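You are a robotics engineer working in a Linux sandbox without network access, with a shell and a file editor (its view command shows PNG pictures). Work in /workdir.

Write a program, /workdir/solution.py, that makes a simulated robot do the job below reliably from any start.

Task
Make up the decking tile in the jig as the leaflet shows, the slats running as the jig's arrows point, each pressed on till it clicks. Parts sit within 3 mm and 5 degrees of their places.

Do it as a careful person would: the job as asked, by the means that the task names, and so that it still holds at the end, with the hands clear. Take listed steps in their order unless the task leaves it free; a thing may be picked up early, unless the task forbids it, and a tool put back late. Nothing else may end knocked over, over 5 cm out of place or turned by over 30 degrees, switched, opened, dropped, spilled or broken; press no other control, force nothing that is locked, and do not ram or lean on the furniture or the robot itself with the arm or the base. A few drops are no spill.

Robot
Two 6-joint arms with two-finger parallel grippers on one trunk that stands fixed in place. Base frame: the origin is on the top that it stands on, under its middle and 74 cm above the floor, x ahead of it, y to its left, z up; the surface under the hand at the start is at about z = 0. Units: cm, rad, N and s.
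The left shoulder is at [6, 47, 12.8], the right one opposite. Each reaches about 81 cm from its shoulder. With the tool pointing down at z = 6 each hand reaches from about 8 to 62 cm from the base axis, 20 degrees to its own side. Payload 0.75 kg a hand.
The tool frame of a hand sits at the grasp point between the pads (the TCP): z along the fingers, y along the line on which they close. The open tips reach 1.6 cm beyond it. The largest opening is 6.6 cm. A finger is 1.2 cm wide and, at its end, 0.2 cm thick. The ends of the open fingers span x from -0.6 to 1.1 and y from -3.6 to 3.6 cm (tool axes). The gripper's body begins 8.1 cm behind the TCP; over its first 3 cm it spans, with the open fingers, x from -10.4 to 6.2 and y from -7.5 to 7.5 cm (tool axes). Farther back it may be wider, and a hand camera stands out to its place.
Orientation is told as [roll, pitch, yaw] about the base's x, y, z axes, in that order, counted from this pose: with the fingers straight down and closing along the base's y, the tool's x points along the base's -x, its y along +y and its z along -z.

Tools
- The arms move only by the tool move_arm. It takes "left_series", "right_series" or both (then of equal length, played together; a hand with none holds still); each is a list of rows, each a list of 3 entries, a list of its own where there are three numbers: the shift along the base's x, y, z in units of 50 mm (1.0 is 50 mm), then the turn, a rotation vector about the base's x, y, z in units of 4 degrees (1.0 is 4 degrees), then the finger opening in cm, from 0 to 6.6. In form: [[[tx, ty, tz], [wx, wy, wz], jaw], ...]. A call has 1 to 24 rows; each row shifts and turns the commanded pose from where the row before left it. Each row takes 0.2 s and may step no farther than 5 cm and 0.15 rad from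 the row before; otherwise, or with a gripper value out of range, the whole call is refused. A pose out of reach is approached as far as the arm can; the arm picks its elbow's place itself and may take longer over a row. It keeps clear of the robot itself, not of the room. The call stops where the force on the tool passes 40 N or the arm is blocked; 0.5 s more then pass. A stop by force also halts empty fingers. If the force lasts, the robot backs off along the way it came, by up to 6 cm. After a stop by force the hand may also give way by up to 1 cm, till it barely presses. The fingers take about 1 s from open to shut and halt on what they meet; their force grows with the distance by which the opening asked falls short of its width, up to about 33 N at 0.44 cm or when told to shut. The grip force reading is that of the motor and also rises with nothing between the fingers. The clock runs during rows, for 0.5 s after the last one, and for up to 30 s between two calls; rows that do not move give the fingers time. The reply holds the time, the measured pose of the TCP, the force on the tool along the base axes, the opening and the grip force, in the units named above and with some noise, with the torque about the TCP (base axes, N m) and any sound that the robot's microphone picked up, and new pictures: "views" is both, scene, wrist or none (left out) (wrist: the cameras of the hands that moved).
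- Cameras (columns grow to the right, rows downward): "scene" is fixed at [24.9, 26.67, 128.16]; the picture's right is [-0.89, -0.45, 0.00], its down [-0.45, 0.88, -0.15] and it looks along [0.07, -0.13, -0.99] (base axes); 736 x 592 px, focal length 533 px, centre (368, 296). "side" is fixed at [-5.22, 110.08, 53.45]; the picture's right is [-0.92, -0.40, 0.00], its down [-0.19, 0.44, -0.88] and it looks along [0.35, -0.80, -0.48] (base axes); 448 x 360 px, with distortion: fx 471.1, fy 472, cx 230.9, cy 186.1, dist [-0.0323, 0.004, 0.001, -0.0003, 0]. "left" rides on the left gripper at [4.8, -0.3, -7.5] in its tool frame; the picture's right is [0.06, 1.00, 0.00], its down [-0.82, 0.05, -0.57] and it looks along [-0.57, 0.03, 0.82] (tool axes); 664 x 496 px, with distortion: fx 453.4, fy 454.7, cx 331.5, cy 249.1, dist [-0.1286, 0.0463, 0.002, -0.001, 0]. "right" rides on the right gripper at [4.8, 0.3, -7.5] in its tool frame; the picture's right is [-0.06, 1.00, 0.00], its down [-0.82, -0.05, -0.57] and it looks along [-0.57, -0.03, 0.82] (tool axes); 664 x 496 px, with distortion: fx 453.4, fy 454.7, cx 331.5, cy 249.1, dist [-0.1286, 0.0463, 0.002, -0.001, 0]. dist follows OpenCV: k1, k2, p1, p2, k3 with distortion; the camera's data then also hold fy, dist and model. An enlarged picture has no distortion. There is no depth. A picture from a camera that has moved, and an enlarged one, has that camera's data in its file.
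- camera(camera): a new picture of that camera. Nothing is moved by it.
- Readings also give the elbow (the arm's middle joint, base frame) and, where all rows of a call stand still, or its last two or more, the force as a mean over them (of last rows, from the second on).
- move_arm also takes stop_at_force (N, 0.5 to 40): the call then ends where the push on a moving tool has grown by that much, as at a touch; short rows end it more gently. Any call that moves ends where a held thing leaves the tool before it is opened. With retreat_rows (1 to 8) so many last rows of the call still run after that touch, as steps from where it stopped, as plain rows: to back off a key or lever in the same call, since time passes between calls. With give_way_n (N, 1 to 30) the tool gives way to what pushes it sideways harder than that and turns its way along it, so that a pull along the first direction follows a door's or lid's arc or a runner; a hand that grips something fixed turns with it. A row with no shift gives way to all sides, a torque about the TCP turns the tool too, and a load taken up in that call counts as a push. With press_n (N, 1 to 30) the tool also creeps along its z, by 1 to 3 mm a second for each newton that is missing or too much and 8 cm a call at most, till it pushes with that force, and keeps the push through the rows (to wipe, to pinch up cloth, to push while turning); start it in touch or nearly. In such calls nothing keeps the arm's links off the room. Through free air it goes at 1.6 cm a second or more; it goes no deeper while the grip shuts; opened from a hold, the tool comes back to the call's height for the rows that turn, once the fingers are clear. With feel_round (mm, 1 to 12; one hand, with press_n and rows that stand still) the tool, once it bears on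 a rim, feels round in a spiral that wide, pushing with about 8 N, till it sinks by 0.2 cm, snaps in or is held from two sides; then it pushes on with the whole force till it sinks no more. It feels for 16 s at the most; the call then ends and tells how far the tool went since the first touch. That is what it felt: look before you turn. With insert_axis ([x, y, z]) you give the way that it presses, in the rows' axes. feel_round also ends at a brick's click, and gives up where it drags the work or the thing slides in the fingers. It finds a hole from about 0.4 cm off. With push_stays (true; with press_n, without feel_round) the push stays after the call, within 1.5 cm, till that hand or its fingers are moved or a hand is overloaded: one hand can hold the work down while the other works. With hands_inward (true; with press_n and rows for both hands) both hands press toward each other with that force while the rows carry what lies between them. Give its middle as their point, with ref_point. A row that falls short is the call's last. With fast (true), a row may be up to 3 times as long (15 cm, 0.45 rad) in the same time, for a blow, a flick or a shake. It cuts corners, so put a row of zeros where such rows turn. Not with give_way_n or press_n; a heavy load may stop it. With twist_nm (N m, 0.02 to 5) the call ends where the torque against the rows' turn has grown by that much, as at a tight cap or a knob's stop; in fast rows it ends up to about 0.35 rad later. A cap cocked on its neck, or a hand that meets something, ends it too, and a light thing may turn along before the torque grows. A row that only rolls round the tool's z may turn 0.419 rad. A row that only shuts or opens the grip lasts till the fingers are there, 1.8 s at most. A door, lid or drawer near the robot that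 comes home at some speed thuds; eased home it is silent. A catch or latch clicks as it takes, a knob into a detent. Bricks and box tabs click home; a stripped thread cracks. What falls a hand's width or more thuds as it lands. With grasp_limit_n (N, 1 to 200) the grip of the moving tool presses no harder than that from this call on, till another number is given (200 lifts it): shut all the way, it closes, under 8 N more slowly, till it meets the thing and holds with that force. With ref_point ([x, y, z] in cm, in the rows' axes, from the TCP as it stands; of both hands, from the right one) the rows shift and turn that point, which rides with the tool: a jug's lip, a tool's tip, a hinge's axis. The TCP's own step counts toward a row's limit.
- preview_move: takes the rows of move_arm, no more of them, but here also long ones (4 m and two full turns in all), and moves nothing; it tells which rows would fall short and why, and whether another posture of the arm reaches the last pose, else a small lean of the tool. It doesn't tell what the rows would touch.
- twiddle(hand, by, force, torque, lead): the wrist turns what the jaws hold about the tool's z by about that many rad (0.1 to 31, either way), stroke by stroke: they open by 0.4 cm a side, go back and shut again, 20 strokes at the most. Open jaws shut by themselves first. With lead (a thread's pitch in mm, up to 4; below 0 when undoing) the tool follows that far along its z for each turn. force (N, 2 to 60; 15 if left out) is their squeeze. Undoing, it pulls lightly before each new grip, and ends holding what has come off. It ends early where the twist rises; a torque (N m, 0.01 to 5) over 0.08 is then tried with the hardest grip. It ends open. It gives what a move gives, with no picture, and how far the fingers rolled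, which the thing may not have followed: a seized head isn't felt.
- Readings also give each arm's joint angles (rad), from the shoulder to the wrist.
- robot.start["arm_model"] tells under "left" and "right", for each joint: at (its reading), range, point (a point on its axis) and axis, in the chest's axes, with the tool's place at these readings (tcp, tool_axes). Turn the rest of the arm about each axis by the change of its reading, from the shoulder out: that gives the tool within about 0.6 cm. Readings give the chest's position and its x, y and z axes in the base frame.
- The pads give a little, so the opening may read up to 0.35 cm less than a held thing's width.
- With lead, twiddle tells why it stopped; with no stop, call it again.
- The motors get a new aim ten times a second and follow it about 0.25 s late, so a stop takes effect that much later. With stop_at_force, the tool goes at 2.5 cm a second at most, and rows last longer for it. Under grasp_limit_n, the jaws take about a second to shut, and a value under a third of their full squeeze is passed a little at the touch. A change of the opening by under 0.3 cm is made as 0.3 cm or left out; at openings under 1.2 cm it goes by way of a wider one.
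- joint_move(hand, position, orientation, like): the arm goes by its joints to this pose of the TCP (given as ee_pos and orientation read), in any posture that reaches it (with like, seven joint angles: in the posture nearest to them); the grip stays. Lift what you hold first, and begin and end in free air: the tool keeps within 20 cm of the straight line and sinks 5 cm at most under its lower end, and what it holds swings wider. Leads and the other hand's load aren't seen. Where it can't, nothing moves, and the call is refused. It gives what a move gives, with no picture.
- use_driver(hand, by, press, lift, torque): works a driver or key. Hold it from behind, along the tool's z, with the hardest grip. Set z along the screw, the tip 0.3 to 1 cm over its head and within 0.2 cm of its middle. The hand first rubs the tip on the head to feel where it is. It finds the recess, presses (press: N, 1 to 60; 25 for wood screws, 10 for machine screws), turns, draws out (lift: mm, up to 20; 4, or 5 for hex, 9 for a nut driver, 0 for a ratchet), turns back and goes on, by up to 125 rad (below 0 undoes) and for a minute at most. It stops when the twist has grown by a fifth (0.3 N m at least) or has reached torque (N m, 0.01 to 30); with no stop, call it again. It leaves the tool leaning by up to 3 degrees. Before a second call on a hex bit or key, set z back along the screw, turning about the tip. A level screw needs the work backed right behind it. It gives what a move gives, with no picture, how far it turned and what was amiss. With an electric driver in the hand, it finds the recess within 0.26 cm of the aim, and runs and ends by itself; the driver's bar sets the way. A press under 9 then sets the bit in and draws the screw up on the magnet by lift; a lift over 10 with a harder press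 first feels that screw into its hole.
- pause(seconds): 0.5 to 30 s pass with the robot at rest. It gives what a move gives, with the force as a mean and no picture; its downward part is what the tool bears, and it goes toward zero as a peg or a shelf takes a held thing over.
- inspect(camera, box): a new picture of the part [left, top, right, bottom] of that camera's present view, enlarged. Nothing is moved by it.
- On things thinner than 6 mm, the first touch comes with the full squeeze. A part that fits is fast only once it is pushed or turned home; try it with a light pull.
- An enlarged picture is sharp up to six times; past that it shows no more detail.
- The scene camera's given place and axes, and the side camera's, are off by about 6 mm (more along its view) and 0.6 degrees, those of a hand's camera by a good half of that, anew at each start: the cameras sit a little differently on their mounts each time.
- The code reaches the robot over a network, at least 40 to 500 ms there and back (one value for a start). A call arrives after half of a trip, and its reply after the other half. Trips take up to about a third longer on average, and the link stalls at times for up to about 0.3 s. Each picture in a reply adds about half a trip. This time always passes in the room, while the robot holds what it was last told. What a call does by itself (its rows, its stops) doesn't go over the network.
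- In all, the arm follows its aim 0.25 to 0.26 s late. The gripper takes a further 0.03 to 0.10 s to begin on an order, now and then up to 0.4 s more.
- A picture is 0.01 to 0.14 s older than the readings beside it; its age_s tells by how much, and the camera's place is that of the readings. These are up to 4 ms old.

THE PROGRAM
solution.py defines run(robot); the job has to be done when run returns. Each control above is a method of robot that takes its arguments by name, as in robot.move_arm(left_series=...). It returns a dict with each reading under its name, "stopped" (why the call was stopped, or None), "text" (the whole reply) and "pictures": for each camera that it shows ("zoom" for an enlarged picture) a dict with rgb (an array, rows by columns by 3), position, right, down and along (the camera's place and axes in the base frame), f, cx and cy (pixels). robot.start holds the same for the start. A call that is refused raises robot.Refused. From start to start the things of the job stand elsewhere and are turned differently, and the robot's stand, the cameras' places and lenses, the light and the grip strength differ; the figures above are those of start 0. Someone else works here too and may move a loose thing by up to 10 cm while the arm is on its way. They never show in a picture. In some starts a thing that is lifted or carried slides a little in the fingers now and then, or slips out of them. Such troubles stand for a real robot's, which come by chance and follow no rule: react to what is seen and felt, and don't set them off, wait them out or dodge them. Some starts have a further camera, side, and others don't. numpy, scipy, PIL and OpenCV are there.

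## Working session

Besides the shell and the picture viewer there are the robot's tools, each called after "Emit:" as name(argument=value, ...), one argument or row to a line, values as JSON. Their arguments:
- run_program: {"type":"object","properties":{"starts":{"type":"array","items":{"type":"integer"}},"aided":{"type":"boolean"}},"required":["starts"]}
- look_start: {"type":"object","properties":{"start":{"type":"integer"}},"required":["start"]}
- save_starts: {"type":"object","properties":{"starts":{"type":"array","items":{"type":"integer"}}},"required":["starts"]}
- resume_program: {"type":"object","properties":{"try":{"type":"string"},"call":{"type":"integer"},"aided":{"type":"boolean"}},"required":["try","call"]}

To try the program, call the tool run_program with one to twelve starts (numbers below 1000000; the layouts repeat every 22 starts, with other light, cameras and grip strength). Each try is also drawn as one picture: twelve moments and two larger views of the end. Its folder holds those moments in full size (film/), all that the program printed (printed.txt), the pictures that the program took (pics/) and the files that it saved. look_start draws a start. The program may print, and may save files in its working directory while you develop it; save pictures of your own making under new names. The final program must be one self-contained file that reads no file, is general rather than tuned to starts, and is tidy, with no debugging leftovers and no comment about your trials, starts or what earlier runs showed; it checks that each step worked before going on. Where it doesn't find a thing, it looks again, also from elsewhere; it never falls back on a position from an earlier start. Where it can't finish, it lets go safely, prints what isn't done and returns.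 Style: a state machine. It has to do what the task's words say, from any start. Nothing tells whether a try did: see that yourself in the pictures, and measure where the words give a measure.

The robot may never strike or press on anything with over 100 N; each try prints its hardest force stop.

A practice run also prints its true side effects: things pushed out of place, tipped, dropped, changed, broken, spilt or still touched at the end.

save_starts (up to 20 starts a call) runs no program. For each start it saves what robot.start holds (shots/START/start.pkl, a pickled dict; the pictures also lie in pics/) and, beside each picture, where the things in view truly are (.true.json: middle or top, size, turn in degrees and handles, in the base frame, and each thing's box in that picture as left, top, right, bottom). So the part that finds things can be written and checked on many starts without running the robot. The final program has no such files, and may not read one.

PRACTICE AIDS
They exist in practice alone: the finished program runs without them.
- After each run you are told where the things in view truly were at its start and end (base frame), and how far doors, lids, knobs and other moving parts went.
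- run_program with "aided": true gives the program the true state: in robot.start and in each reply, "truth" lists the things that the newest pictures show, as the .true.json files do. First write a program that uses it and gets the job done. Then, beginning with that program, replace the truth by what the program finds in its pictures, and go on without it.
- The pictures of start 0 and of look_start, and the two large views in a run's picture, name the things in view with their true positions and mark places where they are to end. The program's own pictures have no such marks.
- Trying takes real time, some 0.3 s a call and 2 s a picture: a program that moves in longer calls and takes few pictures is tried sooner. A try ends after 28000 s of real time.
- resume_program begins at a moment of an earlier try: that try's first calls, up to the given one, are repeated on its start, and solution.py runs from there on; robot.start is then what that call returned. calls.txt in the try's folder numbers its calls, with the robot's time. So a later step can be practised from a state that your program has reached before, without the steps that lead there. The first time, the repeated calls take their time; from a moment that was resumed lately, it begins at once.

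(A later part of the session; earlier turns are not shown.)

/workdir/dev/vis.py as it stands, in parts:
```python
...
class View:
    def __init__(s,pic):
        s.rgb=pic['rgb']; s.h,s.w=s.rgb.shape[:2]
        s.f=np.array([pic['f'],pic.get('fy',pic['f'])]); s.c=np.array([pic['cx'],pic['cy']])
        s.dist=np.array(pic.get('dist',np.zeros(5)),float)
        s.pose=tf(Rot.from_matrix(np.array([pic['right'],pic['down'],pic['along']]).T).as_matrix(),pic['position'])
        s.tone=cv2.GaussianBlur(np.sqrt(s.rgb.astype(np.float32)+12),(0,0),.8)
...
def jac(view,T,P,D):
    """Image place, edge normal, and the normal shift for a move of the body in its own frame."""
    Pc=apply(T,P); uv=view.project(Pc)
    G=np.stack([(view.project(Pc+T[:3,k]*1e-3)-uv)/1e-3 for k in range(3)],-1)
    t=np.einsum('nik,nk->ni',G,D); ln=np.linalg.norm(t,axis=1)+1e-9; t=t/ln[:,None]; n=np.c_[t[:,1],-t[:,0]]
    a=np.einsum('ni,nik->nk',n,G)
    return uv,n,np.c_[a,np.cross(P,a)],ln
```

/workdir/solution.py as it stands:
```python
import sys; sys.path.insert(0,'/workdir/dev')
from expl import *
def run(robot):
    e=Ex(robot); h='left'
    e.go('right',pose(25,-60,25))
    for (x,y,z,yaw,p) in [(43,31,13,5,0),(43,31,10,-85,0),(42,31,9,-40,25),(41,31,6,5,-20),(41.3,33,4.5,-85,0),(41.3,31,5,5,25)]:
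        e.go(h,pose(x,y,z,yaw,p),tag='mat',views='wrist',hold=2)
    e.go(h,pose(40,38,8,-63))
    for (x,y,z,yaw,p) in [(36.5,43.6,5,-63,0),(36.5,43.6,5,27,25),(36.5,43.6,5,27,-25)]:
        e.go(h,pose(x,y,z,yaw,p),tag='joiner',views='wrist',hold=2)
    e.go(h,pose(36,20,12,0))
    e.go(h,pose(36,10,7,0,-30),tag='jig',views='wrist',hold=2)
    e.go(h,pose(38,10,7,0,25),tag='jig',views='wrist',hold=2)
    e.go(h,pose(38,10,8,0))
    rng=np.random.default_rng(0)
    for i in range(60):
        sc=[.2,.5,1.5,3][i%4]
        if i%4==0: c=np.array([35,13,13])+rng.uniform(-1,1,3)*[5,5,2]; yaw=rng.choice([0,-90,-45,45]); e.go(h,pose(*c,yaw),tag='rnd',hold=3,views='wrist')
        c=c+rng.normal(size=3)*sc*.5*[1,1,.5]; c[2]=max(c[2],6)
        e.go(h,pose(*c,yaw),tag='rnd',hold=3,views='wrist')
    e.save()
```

```bash
mkdir -p /workdir/src; cd /workdir
cat > src/10_geometry.py <<'E'
import itertools

import cv2
import numpy as np

# ---------------------------------------------------------------- geometry (cm, rad)

DOWN = np.diag([-1.0, 1.0, -1.0])  # tool axes with the fingers straight down


def rot_x(a):
    c, s = np.cos(a), np.sin(a)
    return np.array([[1, 0, 0], [0, c, -s], [0, s, c]])


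def rot_y(a):
    c, s = np.cos(a), np.sin(a)
    return np.array([[c, 0, s], [0, 1, 0], [-s, 0, c]])


def rot_z(a):
    c, s = np.cos(a), np.sin(a)
    return np.array([[c, -s, 0], [s, c, 0], [0, 0, 1]])


def rotation(vector):
    return cv2.Rodrigues(np.array(vector, float))[0]


def rotation_vector(R):
    axis = np.array([R[2, 1] - R[1, 2], R[0, 2] - R[2, 0], R[1, 0] - R[0, 1]]) / 2
    sine, cosine = np.linalg.norm(axis), (np.trace(R) - 1) / 2
    if cosine < -0.9:
        return cv2.Rodrigues(np.ascontiguousarray(R))[0].ravel()
    return axis * np.arctan2(sine, cosine) / max(sine, 1e-12)


def frame(R=np.eye(3), origin=(0, 0, 0)):
    T = np.eye(4)
    T[:3, :3], T[:3, 3] = R, origin
    return T


def level(x, y, z, yaw=0.0):
    return frame(rot_z(yaw), (x, y, z))


def inverse(T):
    return frame(T[:3, :3].T, -T[:3, :3].T @ T[:3, 3])


def apply(T, points):
    return np.asarray(points) @ T[:3, :3].T + T[:3, 3]


def nudge(T, step):
    """T shifted by step[:3] and turned by step[3:], in its own axes."""
    return T @ frame(rotation(step[3:]), step[:3])


def difference(A, B):
    """The step that nudges A onto B."""
    D = inverse(A) @ B
    return np.r_[D[:3, 3], rotation_vector(D[:3, :3])]


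def shifted(T, by):
    return frame(T[:3, :3], T[:3, 3] + by)


def raised(T, height):
    return shifted(T, (0, 0, height))


def heading(T):
    return np.arctan2(T[1, 0], T[0, 0])


def lean(T):
    return np.arccos(np.clip(T[2, 2], -1, 1))


def apart(A, B):
    return np.linalg.norm(A[:2, 3] - B[:2, 3])


def wrap(angle, period=2 * np.pi):
    return (angle + period / 2) % period - period / 2


def spread(shift, height, tilt, turn):
    """Covariance of a pose that is uncertain by these amounts."""
    return np.diag(np.square([shift, shift, height, tilt, tilt, turn]))


def box(x0, x1, y0, y1, z0, z1):
    """A convex solid as six rows (n, d), inside where n . p <= d."""
    return np.array([[1, 0, 0, x1], [-1, 0, 0, -x0], [0, 1, 0, y1],
                     [0, -1, 0, -y0], [0, 0, 1, z1], [0, 0, -1, -z0]], float)


def move_solids(T, solids):
    normals = solids[..., :3] @ T[:3, :3].T
    return np.concatenate([normals, (solids[..., 3] + normals @ T[:3, 3])[..., None]], -1)


def hidden(points, solids):
    """Which points lie behind one of the solids, seen from the origin."""
    if not len(solids) or not len(points):
        return np.zeros(len(points), bool)
    rate = (points @ solids[..., :3].reshape(-1, 3).T).astype('f4').reshape(len(points), -1, 6)
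    rate[np.abs(rate) < 1e-9] = 1e-9
    crossing = (solids[..., 3] - 0.004).astype('f4') / rate
    enter = np.where(rate < 0, crossing, 0).max(2)
    leave = np.where(rate > 0, crossing, 1).min(2)
    return (enter < leave).any(1)


def clearance(points, solids):
    """For each point, about how far it is outside the nearest solid."""
    outside = points @ solids[..., :3].reshape(-1, 3).T - solids[..., 3].ravel()
    return outside.reshape(len(points), -1, 6).max(2).min(1)

E
cat > src/20_shapes.py <<'E'

# ---------------------------------------------------------------- the parts and the hand

SLAT = np.array([12.0, 3.6, 1.8])
SLAT_PITCH = 4.1
MAT_HALF, MAT_THICK, MAT_CENTRE = 6.2, 1.4, 6.25
PIN_SPAN, PIN_HEIGHT = 4.25, 0.8
BAR_WIDTH = 1.4
JOINER_HALF, JOINER_THICK, JOINER_HEIGHT = 2.5, 0.4, 1.8
JIG_HALF, JIG_FLOOR, RIM_HEIGHT = 13.8, 1.4, 1.0
ARROW_CENTRE = 7.23
TIP = np.array([0.34, 0.0, 1.6])  # between the fingertips, in the tool frame
TIP_HALF = 0.5
FULL_OPEN = 6.6
CORNERS = list(itertools.product((-1, 1), repeat=2))


class Shape:
    """Points along a thing's edges, their directions, and solids for what it hides."""

    def __init__(self, step):
        self.step = step
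        self.points, self.directions = np.zeros((0, 3)), np.zeros((0, 3))
        self.edge, self.length = np.zeros(0, int), np.zeros(0)
        self.solids = np.zeros((0, 6, 4))

    def add(self, points, directions, length):
        count = len(points)
        self.edge = np.r_[self.edge, np.full(count, self.edge.max(initial=-1) + 1)]
        self.points = np.vstack([self.points, points])
        self.directions = np.vstack([self.directions, directions])
        self.length = np.r_[self.length, np.full(count, length / count)]

    def line(self, a, b, trim=0.15):
        a, b = np.array(a, float), np.array(b, float)
        direction = (b - a) / np.linalg.norm(b - a)
        length = np.linalg.norm(b - a) - 2 * trim
        count = max(1, round(length / self.step))
        along = trim + (np.arange(count) + 0.5) / count * length
        self.add(a + along[:, None] * direction, np.tile(direction, (count, 1)), length)

    def loop(self, corners):
        for a, b in zip(corners, corners[1:] + corners[:1]):
            self.line(a, b)

    def rectangle(self, x0, x1, y0, y1, z):
        self.loop([(x0, y0, z), (x1, y0, z), (x1, y1, z), (x0, y1, z)])

    def circle(self, x, y, z, radius, count=10):
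        a = (np.arange(count) + 0.5) * 2 * np.pi / count
        ring = np.c_[np.cos(a), np.sin(a), np.zeros(count)]
        self.add(radius * ring + (x, y, z), ring @ rot_z(np.pi / 2).T, 2 * np.pi * radius)

    def solid(self, planes, T=np.eye(4)):
        self.solids = np.concatenate([self.solids, move_solids(T, planes[None])])

    def joined(self, other, T):
        """A copy with another shape fixed to it at T."""
        both = Shape(self.step)
        both.points = np.vstack([self.points, apply(T, other.points)])
        both.directions = np.vstack([self.directions, other.directions @ T[:3, :3].T])
        both.edge = np.r_[self.edge, other.edge + self.edge.max(initial=-1) + 1]
        both.length = np.r_[self.length, other.length]
        both.solids = np.concatenate([self.solids, move_solids(T, other.solids)])
        return both


def slat_shape():
    """Origin in the middle of the underside, x along the slat. Its edges are rounded."""
    shape = Shape(0.3)
    x, y, z = SLAT / (2, 2, 1) - 0.035
    shape.rectangle(-x, x, -y, y, z)
    shape.rectangle(-x, x, -y, y, 0.035)
    for i, j in CORNERS:
        shape.line((i * x, j * y, 0), (i * x, j * y, z))
    shape.solid(box(-x, x, -y, y, 0.035, z))
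    return shape


def mat_shape():
    """Origin in the middle of the underside, x the way its slats run, y along its bar."""
    shape = Shape(0.35)
    a, bar, rail, end = MAT_HALF, BAR_WIDTH / 2 - 0.01, 3.61, 5.21
    for z in (0, MAT_THICK):
        shape.rectangle(-a, a, -a, a, z)
        shape.rectangle(bar, rail, -end, end, z)
        shape.rectangle(-rail, -bar, -end, end, z)
    for i, j in CORNERS:
        shape.circle(5.3 * i, 5.3 * j, MAT_THICK, 0.46)
    for limits in ((rail, a, -a, a), (-a, -rail, -a, a), (-a, a, end, a), (-a, a, -a, -end),
                   (-bar, bar, -a, a)):
        shape.solid(box(*limits, 0, MAT_THICK))
    for x, y in itertools.product((-PIN_SPAN, PIN_SPAN), (-SLAT_PITCH, 0, SLAT_PITCH)):
        shape.solid(box(x - 0.4, x + 0.4, y - 0.4, y + 0.4, MAT_THICK, MAT_THICK + PIN_HEIGHT))
    return shape


def joiner_shape():
    shape = Shape(0.2)
    a = JOINER_HALF - 0.02
    shape.rectangle(-a, a, -a, a, JOINER_THICK - 0.02)
    shape.rectangle(-a, a, -a, a, 0)
    shape.solid(box(-a, a, -a, a, 0, JOINER_THICK - 0.02))
    for i, j in CORNERS:
        x, y = 0.95 * i, 0.95 * j
        shape.circle(x, y, JOINER_HEIGHT, 0.2, 6)
        shape.solid(box(x - 0.35, x + 0.35, y - 0.35, y + 0.35, 0, JOINER_HEIGHT - 0.2))
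    return shape


def jig_shape(arrows=None):
    """Origin in the middle of the floor. arrows: for each quarter, the heading of its arrow."""
    shape = Shape(0.45)
    wall, top, pocket, mouth = 12.6, 13.0, 2.58, 2.77
    shape.rectangle(-wall, wall, -wall, wall, 0)
    shape.rectangle(-pocket, pocket, -pocket, pocket, -0.26)
    for k in range(4):
        side = level(0, 0, 0, k * np.pi / 2)
        for x, z in ((wall, 0.56), (top, 0.98), (JIG_HALF - 0.02, 0.98)):
            shape.line(*apply(side, [(x, -12, z), (x, 12, z)]))
        for planes in (box(wall, JIG_HALF - 0.02, -top, top, -JIG_FLOOR, 0.56),
                       box(top, JIG_HALF - 0.02, -top, top, 0, 0.98),
                       box(pocket, top, -top, top, -JIG_FLOOR, -0.26),
                       box(mouth, top, -top, top, -JIG_FLOOR, 0)):
            shape.solid(planes, side)
    shape.step = 0.25
    for (i, j), yaw in (arrows or {}).items():
        for end in (0, np.pi):
            arrow = level(i * ARROW_CENTRE, j * ARROW_CENTRE, 0, yaw + end)
            shape.loop(list(apply(arrow, [(2.99, 0, 0), (1.81, 0.79, 0), (1.81, -0.79, 0)])))
    return shape


def finger_shape(opening):
    """The outline of the fingers as the hand's camera sees it, in the tool frame."""
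    shape = Shape(0.15)
    for side in (-1, 1):
        front = TIP + (TIP_HALF, side * opening / 2, 0)
        back = TIP + (-TIP_HALF, side * opening / 2, 0)
        outer = front + (0, side * 0.15, 0)
        shape.line(front, back, 0.1)
        shape.line(outer, outer + 2.5 * np.array([0.23, side * 0.375, -1]))
        shape.line(back, back + 3.5 * np.array([-0.281, side * 0.063, -1]))
    return shape


def finger_solids(opening, margin=0.12):
    """Solids round the fingers and their knuckles, in the tool frame."""
    solids = []
    for side in (-1, 1):
        inner = opening / 2
        solids.append([[0, 0, 1, TIP[2] + margin], [0, 0, -1, 7],
                       [1, 0, 0.23, TIP[0] + TIP_HALF + 0.23 * TIP[2] + margin],
                       [-1, 0, 0.29, TIP_HALF - TIP[0] + 0.29 * TIP[2] + margin],
                       [0, -side, -0.06, margin - inner - 0.06 * TIP[2]],
                       [0, side, 0.38, inner + 0.17 + 0.38 * TIP[2] + margin]])
        solids.append(box(-2, 2.3, *sorted((side * (inner + 0.4), side * 9)), -7, -3.2))
    return np.array(solids, float)


SHAPES = {'joiner': joiner_shape(), 'mat': mat_shape(), 'pale': slat_shape(), 'dark': slat_shape()}

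E
cat > src/30_vision.py <<'E'

# ---------------------------------------------------------------- pictures and model fitting

class View:
    """A picture with its lens."""

    def __init__(self, picture):
        self.rgb = picture['rgb'].astype(np.float32)
        self.size = np.array(self.rgb.shape[1::-1])
        self.focal = np.array([picture['f'], picture.get('fy', picture['f'])])
        self.centre = np.array([picture['cx'], picture['cy']])
        self.lens = np.array(picture.get('dist', np.zeros(5)), float)
        u, _, v = np.linalg.svd(np.array([picture[k] for k in ('right', 'down', 'along')]).T)
        self.given_pose = frame(u @ v, picture['position'])
        self.tone = cv2.GaussianBlur(np.sqrt(self.rgb + 12), (0, 0), 0.8)
        self.masks = np.zeros((0, 6, 4))  # solids in the way, in the camera's frame

    def project(self, points):
        flat = np.clip(points[..., :2] / np.maximum(points[..., 2:], 1e-3), -1.5, 1.5)
        x, y = flat[..., 0], flat[..., 1]
        r = x * x + y * y
        k1, k2, p1, p2, k3 = self.lens
        gain = 1 + r * (k1 + r * (k2 + r * k3))
        bent = np.stack([x * gain + 2 * p1 * x * y + p2 * (r + 2 * x * x),
                         y * gain + p1 * (r + 2 * y * y) + 2 * p2 * x * y], -1)
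        return bent * self.focal + self.centre

    def shows(self, points, solids):
        """Which points (camera frame) are in the picture and behind none of the solids."""
        pixels = self.project(points)
        seen = (points[:, 2] > 2) & (pixels > 4).all(1) & (pixels < self.size - 5).all(1)
        seen[seen] = ~hidden(points[seen], solids)
        return seen

    def steps_across(self, pixels, normals, reach):
        """The clearest colour steps on a line across each edge point: offsets and strengths."""
        offsets = np.arange(-reach - 2, reach + 3)
        tangents = normals[:, ::-1] * (-1, 1)
        strip = 0
        for along in np.linspace(-3, 3, 5):
            grid = (pixels + along * tangents)[:, None] + offsets[:, None] * normals[:, None]
            strip = strip + cv2.remap(self.tone, grid.astype('f4'), None, cv2.INTER_LINEAR,
                                      borderMode=cv2.BORDER_REPLICATE) / 5
        change = strip[:, 2:] - strip[:, :-2]
        step = np.sqrt(change.mean(2) ** 2 + 2 * change.var(2))
        a, b, c = step[:, :-2], step[:, 1:-1], step[:, 2:]
        place = offsets[2:-2] + 0.5 * (a - c) / np.minimum(a - 2 * b + c, -1e-6)
        strength = np.where((b >= a) & (b > c), np.tanh(np.maximum(b - 0.1, 0) / 0.45), 0)
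        best = np.argsort(-strength, 1)[:, :3 + reach // 4]
        return np.take_along_axis(place, best, 1), np.take_along_axis(strength, best, 1)


class Belief:
    """The joint covariance of all that is estimated: arms, cameras, the jig and the parts."""

    def __init__(self):
        self.cov = np.zeros((0, 0))
        self.members = []

    def enrol(self, member, cov):
        index = len(self.cov) + np.arange(len(cov))
        self.cov = np.pad(self.cov, (0, len(cov)))
        self.reset(index, cov)
        self.members.append(member)
        return index

    def reset(self, index, cov):
        self.fade(index, 0)
        self.loosen(index, cov)

    def fade(self, index, keep):
        self.cov[index] *= keep
        self.cov[:, index] *= keep

    def loosen(self, index, cov):
        self.cov[np.ix_(index, index)] += cov

    def correct(self, step):
        for member in self.members:
            if step[member.index].any():
                member.correct(step[member.index])

    def save(self):
        return self.cov.copy(), [member.state.copy() for member in self.members]

    def restore(self, saved):
        self.cov = saved[0].copy()
        for member, state in zip(self.members, saved[1]):
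            member.state = state.copy()


class Body:
    """A rigid thing. Its state is its pose: in the base frame, or in the tool frame of its holder."""

    def __init__(self, belief, kind, shape, pose, cov):
        self.belief, self.kind, self.shape = belief, kind, shape
        self.state, self.holder = pose, None
        self.index = belief.enrol(self, cov)

    @property
    def pose(self):
        return self.holder.tool() @ self.state if self.holder else self.state

    def put(self, state, cov, holder=None):
        self.state, self.holder = state, holder
        self.belief.reset(self.index, cov)

    def correct(self, step):
        self.state = nudge(self.state, step)

    def solids(self):
        return move_solids(self.pose, self.shape.solids)


class FixedCamera(Body):
    def camera(self):
        return self.state


class Edges:
    """The visible edge points of some bodies, and how they move across their edges with the state."""

    def __init__(self, view, eye, bodies, others):
        to_camera = inverse(eye.camera())
        solids = np.concatenate(
            [view.masks] + [move_solids(to_camera, body.solids()) for body in bodies + others])
        eye_rates = self.rates(eye, bodies)
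        columns = []
        for number, body in enumerate(bodies):
            T, shape = to_camera @ body.pose, body.shape
            seen = view.shows(apply(T, shape.points), solids)
            points = shape.points[seen]
            pixels = view.project(apply(T, points))
            flow = np.stack([view.project(apply(T, points + 1e-3 * axis)) - pixels
                             for axis in np.eye(3)], -1) / 1e-3
            tangents = np.einsum('nik,nk->ni', flow, shape.directions[seen])
            scale = np.linalg.norm(tangents, axis=1) + 1e-9
            normals = tangents[:, ::-1] * (1, -1) / scale[:, None]
            across = np.einsum('ni,nik->nk', normals, flow)
            own = np.c_[across, np.cross(points, across)]
            rates = np.zeros((len(points), len(body.belief.cov)))
            rates[:, body.index] = own
            rates[:, eye.index] = own @ eye_rates[number]
            share = np.minimum(scale * shape.length[seen] / 8, 1)
            crowd = np.bincount(shape.edge[seen], share)[shape.edge[seen]]
            columns.append((pixels, normals, rates, share, share / (0.5 + 0.12 * crowd),
                            np.full(len(points), number)))
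        self.pixels, self.normals, self.rates, self.share, self.weight, self.body = (
            np.concatenate(column) for column in zip(*columns))

    @staticmethod
    def rates(eye, bodies):
        """For each body, how its pose before the camera changes with the eye's state."""
        def poses():
            to_camera = inverse(eye.camera())
            return [to_camera @ body.pose for body in bodies]

        state, before, columns = eye.state.copy(), poses(), []
        for step in 1e-4 * np.eye(len(eye.index)):
            eye.correct(step)
            columns.append([difference(a, b) / 1e-4 for a, b in zip(before, poses())])
            eye.state = state.copy()
        return np.transpose(columns, (1, 2, 0))


def nearest_steps(places, strengths, expected, width):
    """For each expected offset, the step that suits it best and how well."""
    fit = strengths * np.exp(-0.5 * np.square((places - expected[..., None]) / width))
    best = fit.argmax(-1)
    return places[np.arange(len(places)), best], fit.max(-1)


def search(view, edges, cov, tries=2500):
    """The likeliest state step, sought from many guesses across the whole uncertainty."""
    values, vectors = np.linalg.eigh(cov)
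    root = vectors * np.sqrt(np.maximum(values, 0))
    pick = slice(None, None, 1 + len(edges.share) // 450)
    share, motion = edges.share[pick], edges.rates[pick] @ root
    _, sizes, modes = np.linalg.svd(motion / np.sqrt(len(share)), full_matrices=False)
    modes = modes[:max(1, min(12, (sizes > 0.15).sum()))]
    motion = motion @ modes.T
    doubt = np.sqrt(np.square(motion).sum(1).mean())
    reach = int(np.clip(3.2 * doubt + 5, 8, 110))
    places, strengths = view.steps_across(edges.pixels[pick], edges.normals[pick], reach)
    rng = np.random.default_rng(len(share))
    guesses = rng.normal(size=(tries, len(modes))) * rng.uniform(0.3, 1.4, (tries, 1))
    guesses[0] = 0
    rows, grid = np.arange(len(share)), np.arange(-reach, reach + 1.0)[:, None]
    widths = np.geomspace(np.clip(doubt / 3, 2.5, 9), 1.3, 5)
    for width, keep in zip(widths, (250, 120, 60, 30, 15)):
        target, fit = nearest_steps(places, strengths, np.repeat(grid, len(share), 1), width)
        for stage in range(4):
            cell = np.clip(np.rint(guesses @ motion.T).astype(int), -reach, reach) + reach
            score = (fit[cell, rows] * share).sum(1) - 0.6 * np.square(guesses).sum(1)
            order = np.argsort(-score)[:keep]
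            guesses, cell = guesses[order], cell[order]
            if stage < 3:
                pull = (fit[cell, rows] * share / (2 * width ** 2))[..., None] * motion
                normal = pull.transpose(0, 2, 1) @ motion + np.eye(len(modes))
                guesses = np.linalg.solve(normal, pull.transpose(0, 2, 1) @ target[cell, rows][..., None])[..., 0]
    return root @ modes.T @ guesses[0]


def fit(view, eye, bodies, others=(), seek=()):
    """Update the belief from the edges of the bodies; others only hide them.

    seek holds the groups of bodies that are searched for first. Returns for each body the share
    of its edges that was found, and how much edge was in view.
    """
    belief, others = bodies[0].belief, list(others)
    total = np.zeros(len(belief.cov))
    for group in seek:
        for narrowing in (1, 0.08):
            edges = Edges(view, eye, group, others + [b for b in bodies if b not in group])
            if len(edges.share) > 8:
                step = search(view, edges, narrowing * belief.cov)
                belief.correct(step)
                total += step
    for widths in ((3, 2.2, 1.6), (1.5, 1.2, 1.2)):
        edges = Edges(view, eye, bodies, others)
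        if len(edges.share) < 8:
            return {body: (0.0, 0.0) for body in bodies}
        places, strengths = view.steps_across(edges.pixels, edges.normals, 8)
        step = np.zeros(len(total))
        for width in widths:
            target, match = nearest_steps(places, strengths, edges.rates @ step, width)
            pull = edges.rates.T * (match * edges.weight)
            information = pull @ edges.rates
            cov = np.linalg.solve(np.eye(len(total)) + belief.cov @ information, belief.cov)
            step = cov @ (pull @ target + information @ total) - total
        belief.correct(step)
        total += step
    belief.cov = (cov + cov.T) / 2
    found = np.minimum(match / 0.5, 1) * edges.share
    result = {}
    for number, body in enumerate(bodies):
        amount = edges.share[edges.body == number].sum()
        result[body] = (found[edges.body == number].sum() / max(amount, 1e-9), amount)
    return result

E
cat > src/50_arm.py <<'E'

# ---------------------------------------------------------------- the arms

class Chain:
    """Kinematics of one arm: waist, shoulder, elbow, forearm roll, wrist pitch, wrist roll."""

    def __init__(self, model, chest):
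        points = np.array(model['point'])
        upper = points[3] - points[1]
        self.shoulder = np.array(chest) + points[1]
        self.upper = np.linalg.norm(upper)
        self.fore = np.linalg.norm(points[5] - points[3])
        self.hand = np.linalg.norm(model['tcp'] - points[5])
        forward = np.cross(model['axis'][1], (0, 0, 1))
        self.crook = np.arctan2(upper @ forward, upper[2]) - model['at'][1]
        self.low, self.high = np.array(model['range'])[[0, 1, 3, 4, 5, 6]].T

    def links(self, q):
        """The places of the elbow and the wrist, and the tool's axes."""
        waist = rot_z(q[0])
        elbow = self.shoulder + self.upper * (waist @ rot_y(q[1] + self.crook))[:, 2]
        forearm = waist @ rot_y(q[1] + q[2])
        return elbow, elbow + self.fore * forearm[:, 2], forearm @ rot_z(q[3]) @ rot_y(q[4]) @ rot_z(q[5])

    def forward(self, q):
        _, wrist, axes = self.links(q)
        return frame(axes, wrist + self.hand * axes[:, 2])

    def stretch(self, T):
        return np.linalg.norm(T[:3, 3] - self.hand * T[:3, 2] - self.shoulder)

    def joints(self, T):
        wrist = T[:3, 3] - self.hand * T[:3, 2] - self.shoulder
        a, b = self.upper, self.fore
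        d = min(np.linalg.norm(wrist), a + b - 1e-6)
        waist, dip = np.arctan2(wrist[1], wrist[0]), np.arctan2(np.hypot(*wrist[:2]), wrist[2])
        upper = dip - np.arccos(np.clip((a * a + d * d - b * b) / (2 * a * d), -1, 1)) - self.crook
        fore = dip + np.arccos(np.clip((b * b + d * d - a * a) / (2 * b * d), -1, 1))
        M = (rot_z(waist) @ rot_y(fore)).T @ T[:3, :3]
        return np.array([waist, upper, fore - upper, np.arctan2(M[1, 2], M[0, 2]),
                         np.arccos(np.clip(M[2, 2], -1, 1)), np.arctan2(M[2, 1], -M[2, 0])])

    def load(self, q):
        """In proportion to the weight that shoulder, elbow and wrist bear, about 1 when stretched."""
        elbow, wrist, axes = self.links(q)
        out = np.array([np.cos(q[0]), np.sin(q[0]), 0])
        a, b, c = (elbow - self.shoulder) @ out, (wrist - elbow) @ out, 9 * axes[:, 2] @ out
        return np.array([0, (2.2 * a + 1.5 * b + 0.9 * c) / 100, (1.5 * b + 0.9 * c) / 50, 0, c / 10, 0])


class Arm:
    """One arm with its camera. Its state is what the readings miss: joint offsets, the joints'
    bending under load, a passing error of the tool's pose, and the camera's seat."""

    OFFSET, BEND, SLACK, MOUNT = slice(0, 6), slice(6, 12), slice(12, 18), slice(18, 24)
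    SLACK_COV = spread(0.06, 0.06, 0.003, 0.003)
    PLAY = np.array([2.0, 12.5, 7.0, 2.5, 3.5, 3.0]) * 1e-3  # half of each joint's dead band
    SAG = np.array([0, 18.0, 11.0, 0, 0, 0]) * 1e-3
    JERK = np.array([1.5, 2.0, 2.5, 1.5, 1.7, 1.5]) * 1e-3  # scatter of a joint that breaks loose

    def __init__(self, robot, side, belief):
        self.robot, self.side, self.belief = robot, side, belief
        self.chain = Chain(robot.start['arm_model'][side], robot.start['chest position'])
        self.read(robot.start)
        self.seat = inverse(self.chain.forward(self.q)) @ View(robot.start['pictures'][side]).given_pose
        self.state = np.zeros(24)
        doubt = np.r_[0.012, 0.012, 0.018, 0.04, 0.04, 0.04, 0, 0.008, 0.01, 0, 0.012, 0,
                      np.sqrt(np.diag(self.SLACK_COV)), [0.3] * 3, [0.006] * 3]
        self.index = belief.enrol(self, np.diag(doubt ** 2))
        self.lead = np.zeros(6)  # which way each joint last moved
        self.aim = self.q - self.SAG / 2  # the commanded joint angles
        self.jaw = FULL_OPEN
        self.looked_from = self.q
        self.sounds = ''

    def correct(self, step):
        self.state = self.state + step

    def read(self, reply):
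        roll, pitch, yaw = reply[self.side + '_orientation']
        pose = frame(rot_z(yaw) @ rot_y(pitch) @ rot_x(roll) @ DOWN, reply[self.side + '_ee_pos'])
        self.q = self.chain.joints(pose)
        self.opening = reply[self.side + '_grip_width']
        self.reply = reply

    def error(self, q):
        return self.state[self.OFFSET] + self.state[self.BEND] * self.chain.load(q)

    def tool(self, q=None):
        """The tool's true pose at these readings."""
        q = self.q if q is None else q
        return nudge(self.chain.forward(q + self.error(q)), self.state[self.SLACK])

    def camera(self):
        return self.tool() @ nudge(self.seat, self.state[self.MOUNT])

    def joints(self, T):
        """The readings at which the tool is truly at T."""
        q = self.chain.joints(T @ inverse(nudge(np.eye(4), self.state[self.SLACK])))
        return q - self.error(q)

    def send(self, rows, **options):
        """Play rows of (shift, turn); those beyond one call's length go first, without the options."""
        series = [[list(shift / 5), list(np.degrees(turn) / 4), self.jaw] for shift, turn in rows]
        self.sounds, self.short = '', False
        while series:
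            count = (len(series) - 1) % 24 + 1
            batch, series = series[:count], series[count:]
            self.read(self.robot.move_arm(**{self.side + '_series': batch}, **({} if series else options)))
            self.sounds += ' '.join(line for line in self.reply['text'].splitlines() if 'sound' in line)
            self.short = bool(self.reply['stopped']) or 'out of reach' in self.reply['text']
            if self.short:
                self.aim, self.lead = self.q - self.SAG / 2, np.zeros(6)
                break
        return not self.short

    def follow(self, path, rest=0, **options):
        """Go through these readings, one per row, leading each joint by its dead band."""
        rows, before = [], self.q
        for q in path:
            lead = np.where(np.abs(q - before) > 2e-4, np.sign(q - before), self.lead)
            aim = self.aim + q - before + self.PLAY * (lead - self.lead)
            A, B = self.chain.forward(self.aim), self.chain.forward(aim)
            shift, turn = B[:3, 3] - A[:3, 3], rotation_vector(B[:3, :3] @ A[:3, :3].T)
            parts = int(max(np.linalg.norm(shift) / 4.9, np.linalg.norm(turn) / 0.148)) + 1
            rows += [(shift / parts, turn / parts)] * parts
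            self.aim, self.lead, before = aim, lead, q
        return self.send(rows + [(np.zeros(3), np.zeros(3))] * rest, **options)

    def rows_between(self, a, b, step):
        """Readings from a to b, straight in joint space, at most step apart."""
        poses = [self.chain.forward(a + (b - a) * t) for t in np.linspace(0, 1, 5)]
        moves = np.array([difference(A, B) for A, B in zip(poses, poses[1:])])
        count = 4 * max(np.linalg.norm(moves[:, :3], axis=1).max() / step,
                        np.linalg.norm(moves[:, 3:], axis=1).max() / 0.125)
        return [a + (b - a) * t for t in np.linspace(0, 1, int(count) + 2)[1:]]

    def travel(self, stations, step=3.5, **options):
        path, before = [], self.q
        for q in stations:
            path += self.rows_between(before, q, step)
            before = q
        return self.follow(path, **options)

    def line(self, T, step=1.0, **options):
        """Take the tool straight to T."""
        start = self.tool()
        move = difference(start, T)
        count = int(max(np.linalg.norm(move[:3]) / step, np.linalg.norm(move[3:]) / 0.1)) + 1
        return self.follow([self.joints(nudge(start, move * k / count)) for k in range(1, count + 1)],
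                           **options)

    def settle(self, T, part, tolerance, tries=6):
        """Bring a frame that rides on the tool (part) to T, within the six tolerances.

        Joints stick and then jump, so each correction uses only those that promise a gain.
        """
        for attempt in range(tries + 1):
            miss = difference(T, self.tool() @ part) / tolerance
            if np.abs(miss).max() < 1 or attempt == tries:
                break
            rates = np.array([difference(T, self.tool(self.q + 1e-4 * axis) @ part) / tolerance - miss
                              for axis in np.eye(6)]).T / 1e-4
            options = []
            for used in itertools.product((False, True), repeat=6):
                if any(used):
                    A = rates * used
                    step = -np.linalg.solve(A.T @ A + 100 * np.eye(6), A.T @ miss)
                    cost = np.square(miss + A @ step).sum() + np.square(A * self.JERK).sum()
                    options.append((cost, step))
            if not self.follow([self.q + min(options, key=lambda option: option[0])[1]]):
                break
        return np.abs(miss).max()

    def grip(self, opening, **options):
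        self.jaw = float(np.clip(opening, 0, FULL_OPEN))
        return self.send([(np.zeros(3), np.zeros(3))], **options)

    def view(self):
        """The picture that came with the last move, or else a new one."""
        if self.side not in self.reply['pictures']:
            self.grip(self.jaw, views='wrist')
        view = View(self.reply['pictures'].pop(self.side))
        view.masks = move_solids(inverse(self.camera()) @ self.tool(), finger_solids(self.opening))
        keep = np.exp(-np.linalg.norm((self.q - self.looked_from) * (2, 2, 2, 1, 1, 0.5)) - 0.02)
        self.state[self.SLACK] *= keep
        self.belief.fade(self.index[self.SLACK], keep)
        self.belief.loosen(self.index[self.SLACK], (1 - keep ** 2) * self.SLACK_COV)
        self.looked_from = self.q
        return view

E
cat > dev/lib.py <<'E'
import glob,sys,pickle,time
for _f in sorted(glob.glob('/workdir/src/*.py')): exec(compile(open(_f).read(),_f,'exec'))
np.set_printoptions(precision=2,suppress=True,linewidth=200)
def overlay(view,eye,bodies,others=(),g=.65):
    im=(255*(view.rgb/255.)**g).astype('u1'); e=Edges(view,eye,list(bodies),list(others))
    if len(e.pixels):
        pl,st=view.steps_across(e.pixels,e.normals,8); _,m=nearest_steps(pl,st,np.zeros(len(pl)),1.2)
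        for u,k in zip(e.pixels,m): cv2.circle(im,(int(u[0]*8),int(u[1]*8)),8,(0,255,0) if k>.25 else (255,0,255),-1,cv2.LINE_AA,3)
    return im
def montage(ims,nc,sc,name='/workdir/tmp/a.png'):
    ims=[cv2.resize(i,(int(664*sc),int(496*sc)),interpolation=cv2.INTER_AREA) for i in ims]
    while len(ims)%nc: ims.append(ims[0]*0)
    cv2.imwrite(name,np.vstack([np.hstack(ims[k:k+nc]) for k in range(0,len(ims),nc)])[...,::-1])
ARROWS={(1,1):0,(-1,-1):0,(1,-1):np.pi/2,(-1,1):np.pi/2}
E
cat > tmp/t1.py <<'E'
import sys; sys.path.insert(0,'dev')
from lib import *
class R: start=pickle.load(open('shots/0/start.pkl','rb'))
B=Belief(); a=Arm(R,'left',B); print(a.chain.__dict__)
jig=Body(B,'jig',jig_shape(ARROWS),level(38.5,9.5,1.4),spread(1,.2,.002,.02))
fing=Body(B,'f',finger_shape(6.6),np.eye(4),np.zeros((6,6))); fing.holder=a
ims=[]
L=[l for l in pickle.load(open('runs/005_start0/log.pkl','rb')) if l['tag']=='jig'][:11]+[l for l in pickle.load(open('runs/006_start0/log.pkl','rb')) if l['tag'] in('jig','rnd')]
for i,l in enumerate(L):
    t=time.time(); a.read(l['r']); v=a.view(); T0=a.tool()
    if i==0:
        m=v.masks; v.masks=m[:0]; print(fit(v,a,[fing],seek=[[fing]]).values()); ims.append(overlay(v,a,[fing])); v.masks=move_solids(inverse(a.camera())@a.tool(),finger_solids(a.opening))
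    r=fit(v,a,[jig],seek=[[jig]])
    if i<16 or i%8==0: print(i,np.array(r[jig]),difference(T0,a.tool())*[10,10,10,57,57,57],a.state[:6]*1e3,jig.pose[:3,3],'%.2f'%(time.time()-t))
    if i in (0,4,10,11,12): ims.append(overlay(v,a,[jig]))
print(a.state[6:12]*1e3,a.state[18:]*10)
montage(ims,3,.7)
E
python3 tmp/t1.py
```

```text
{'shoulder': array([ 6.02, 47.01, 12.79]), 'upper': np.float64(30.584921121363056), 'fore': np.float64(29.998993316443133), 'hand': np.float64(19.97211556145217), 'crook': np.float64(0.19587613759084127), 'low': array([-3.05, -1.82,  0.03, -3.05, -1.83, -3.05]), 'high': array([3.05, 1.22, 3.11, 3.05, 2.2 , 3.05])}
dict_values([(np.float64(0.974604734225863), np.float64(70.61236882368532))])
0 [  0.9  365.19] [-4.48 -1.25 -0.45  0.1  -1.51  1.26] [ -2.39   1.1   -2.93  20.88 -15.37  26.3 ] [37.99 10.21  1.39] 0.44
1 [  0.89 419.72] [-0.41 -0.04 -0.09 -0.09 -0.09  0.23] [ -2.61   1.93  -4.42  23.68 -14.27  29.19] [38.08 10.28  1.4 ] 0.08
2 [  0.97 427.06] [-0.45  0.98  0.26 -0.39  0.03 -0.09] [ -3.58   2.52  -4.76  27.08 -18.76  26.86] [38.15 10.22  1.41] 0.08
3 [  0.95 420.68] [-0.13  0.36 -0.61 -0.03  0.11  0.02] [ -3.63  -0.29   0.24  26.51 -20.95  26.89] [38.07 10.3   1.42] 0.08
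4 [  0.94 456.57] [ 0.03  0.11  0.17 -0.08  0.05  0.13] [ -3.25   0.59   0.68  26.96 -20.61  29.09] [38.09 10.33  1.44] 0.09
5 [  0.86 173.9 ] [-0.07 -0.1   0.73  0.04  0.05  0.05] [ -3.28   0.57   0.1   27.14 -20.91  29.12] [38.11 10.32  1.43] 0.06
6 [  1.   247.75] [ 0.09 -0.02  0.27  0.02  0.05  0.01] [ -3.26   0.9    0.84  27.32 -20.92  29.13] [38.11 10.32  1.43] 0.08
7 [  0.89 204.19] [-0.1  -0.14  0.18 -0.06  0.02  0.06] [ -3.09   1.65   0.85  27.35 -19.96  29.99] [38.12 10.33  1.45] 0.08
8 [  0.88 154.  ] [-0.42 -0.1   0.46  0.04 -0.12  0.01] [ -3.14   2.9    0.29  27.45 -20.13  29.74] [38.14 10.3   1.45] 0.06
9 [  0.94 182.93] [-0.22 -0.05  0.83  0.03 -0.01 -0.01] [ -3.24   1.09   1.13  27.4  -20.51  29.35] [38.13 10.31  1.44] 0.06
10 [  0.96 146.  ] [-0.77 -0.23  0.27 -0.04 -0.09 -0.01] [ -3.33   2.29   0.66  27.52 -20.63  29.49] [38.15 10.29  1.44] 0.06
11 [  0.91 210.41] [ 0.27 -0.47  0.11 -0.01 -0.03 -0.03] [ -3.36   3.09   0.45  27.63 -20.67  29.62] [38.16 10.29  1.44] 0.07
12 [ 1.  74.9] [-0.15 -0.01 -0.03  0.01  0.05  0.06] [ -3.33   2.83   0.56  27.55 -20.48  29.84] [38.16 10.29  1.45] 0.04
13 [  0.83 269.19] [ 0.01  0.02 -0.02 -0.03  0.03  0.06] [ -3.33   2.86   0.51  27.58 -20.51  29.93] [38.16 10.29  1.45] 0.08
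14 [  0.83 270.09] [ 0.03 -0.19  0.11  0.05  0.01  0.02] [ -3.35   2.9    0.48  27.56 -20.51  29.97] [38.16 10.29  1.45] 0.08
15 [  0.83 271.06] [-0.01  0.02  0.01  0.    0.01 -0.02] [ -3.34   2.9    0.46  27.55 -20.5   29.95] [38.16 10.29  1.45] 0.08
16 [  0.82 266.27] [ 0.07  0.2   0.01 -0.01  0.02 -0.02] [ -3.35   2.91   0.64  27.51 -20.62  29.89] [38.16 10.29  1.44] 0.08
24 [  0.89 325.8 ] [-0.18  0.08 -0.33  0.01 -0.05 -0.  ] [ -3.44   3.     0.51  27.72 -20.4   29.94] [38.16 10.28  1.45] 0.08
32 [  0.94 302.65] [ 0.26 -0.27 -0.07  0.06  0.04 -0.05] [ -3.58   3.26   0.14  27.82 -20.47  29.53] [38.16 10.28  1.45] 0.09
40 [  0.9 320.9] [-0.12  0.01 -0.17 -0.02 -0.03  0.03] [ -3.63   2.83  -0.27  27.99 -20.49  29.49] [38.16 10.28  1.45] 0.09
48 [  0.93 307.28] [ 0.05  0.1  -0.04 -0.03 -0.04  0.04] [ -3.64   2.92  -0.12  28.08 -20.42  29.46] [38.16 10.28  1.45] 0.11
56 [  0.88 272.68] [-0.01 -0.09  0.07 -0.01  0.01  0.03] [ -3.56   3.01   0.22  28.22 -20.48  29.72] [38.17 10.29  1.45] 0.07
64 [  1.   358.29] [-0.13 -0.27  0.14  0.   -0.01  0.07] [ -3.56   2.69   0.96  28.12 -20.49  29.59] [38.16 10.29  1.45] 0.12
72 [  1.   359.25] [ 0.03  0.06 -0.07 -0.01  0.01 -0.02] [ -3.52   2.55   0.53  28.06 -20.37  29.54] [38.16 10.29  1.46] 0.10
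80 [  0.9  361.51] [ 0.02 -0.05 -0.04  0.01  0.03  0.02] [ -3.5    2.5    0.34  28.04 -20.43  29.55] [38.16 10.29  1.45] 0.10
[ 0.   -1.83 -5.13  0.    0.65  0.  ] [-0.87 -1.28  4.49  0.03  0.05  0.01]
```

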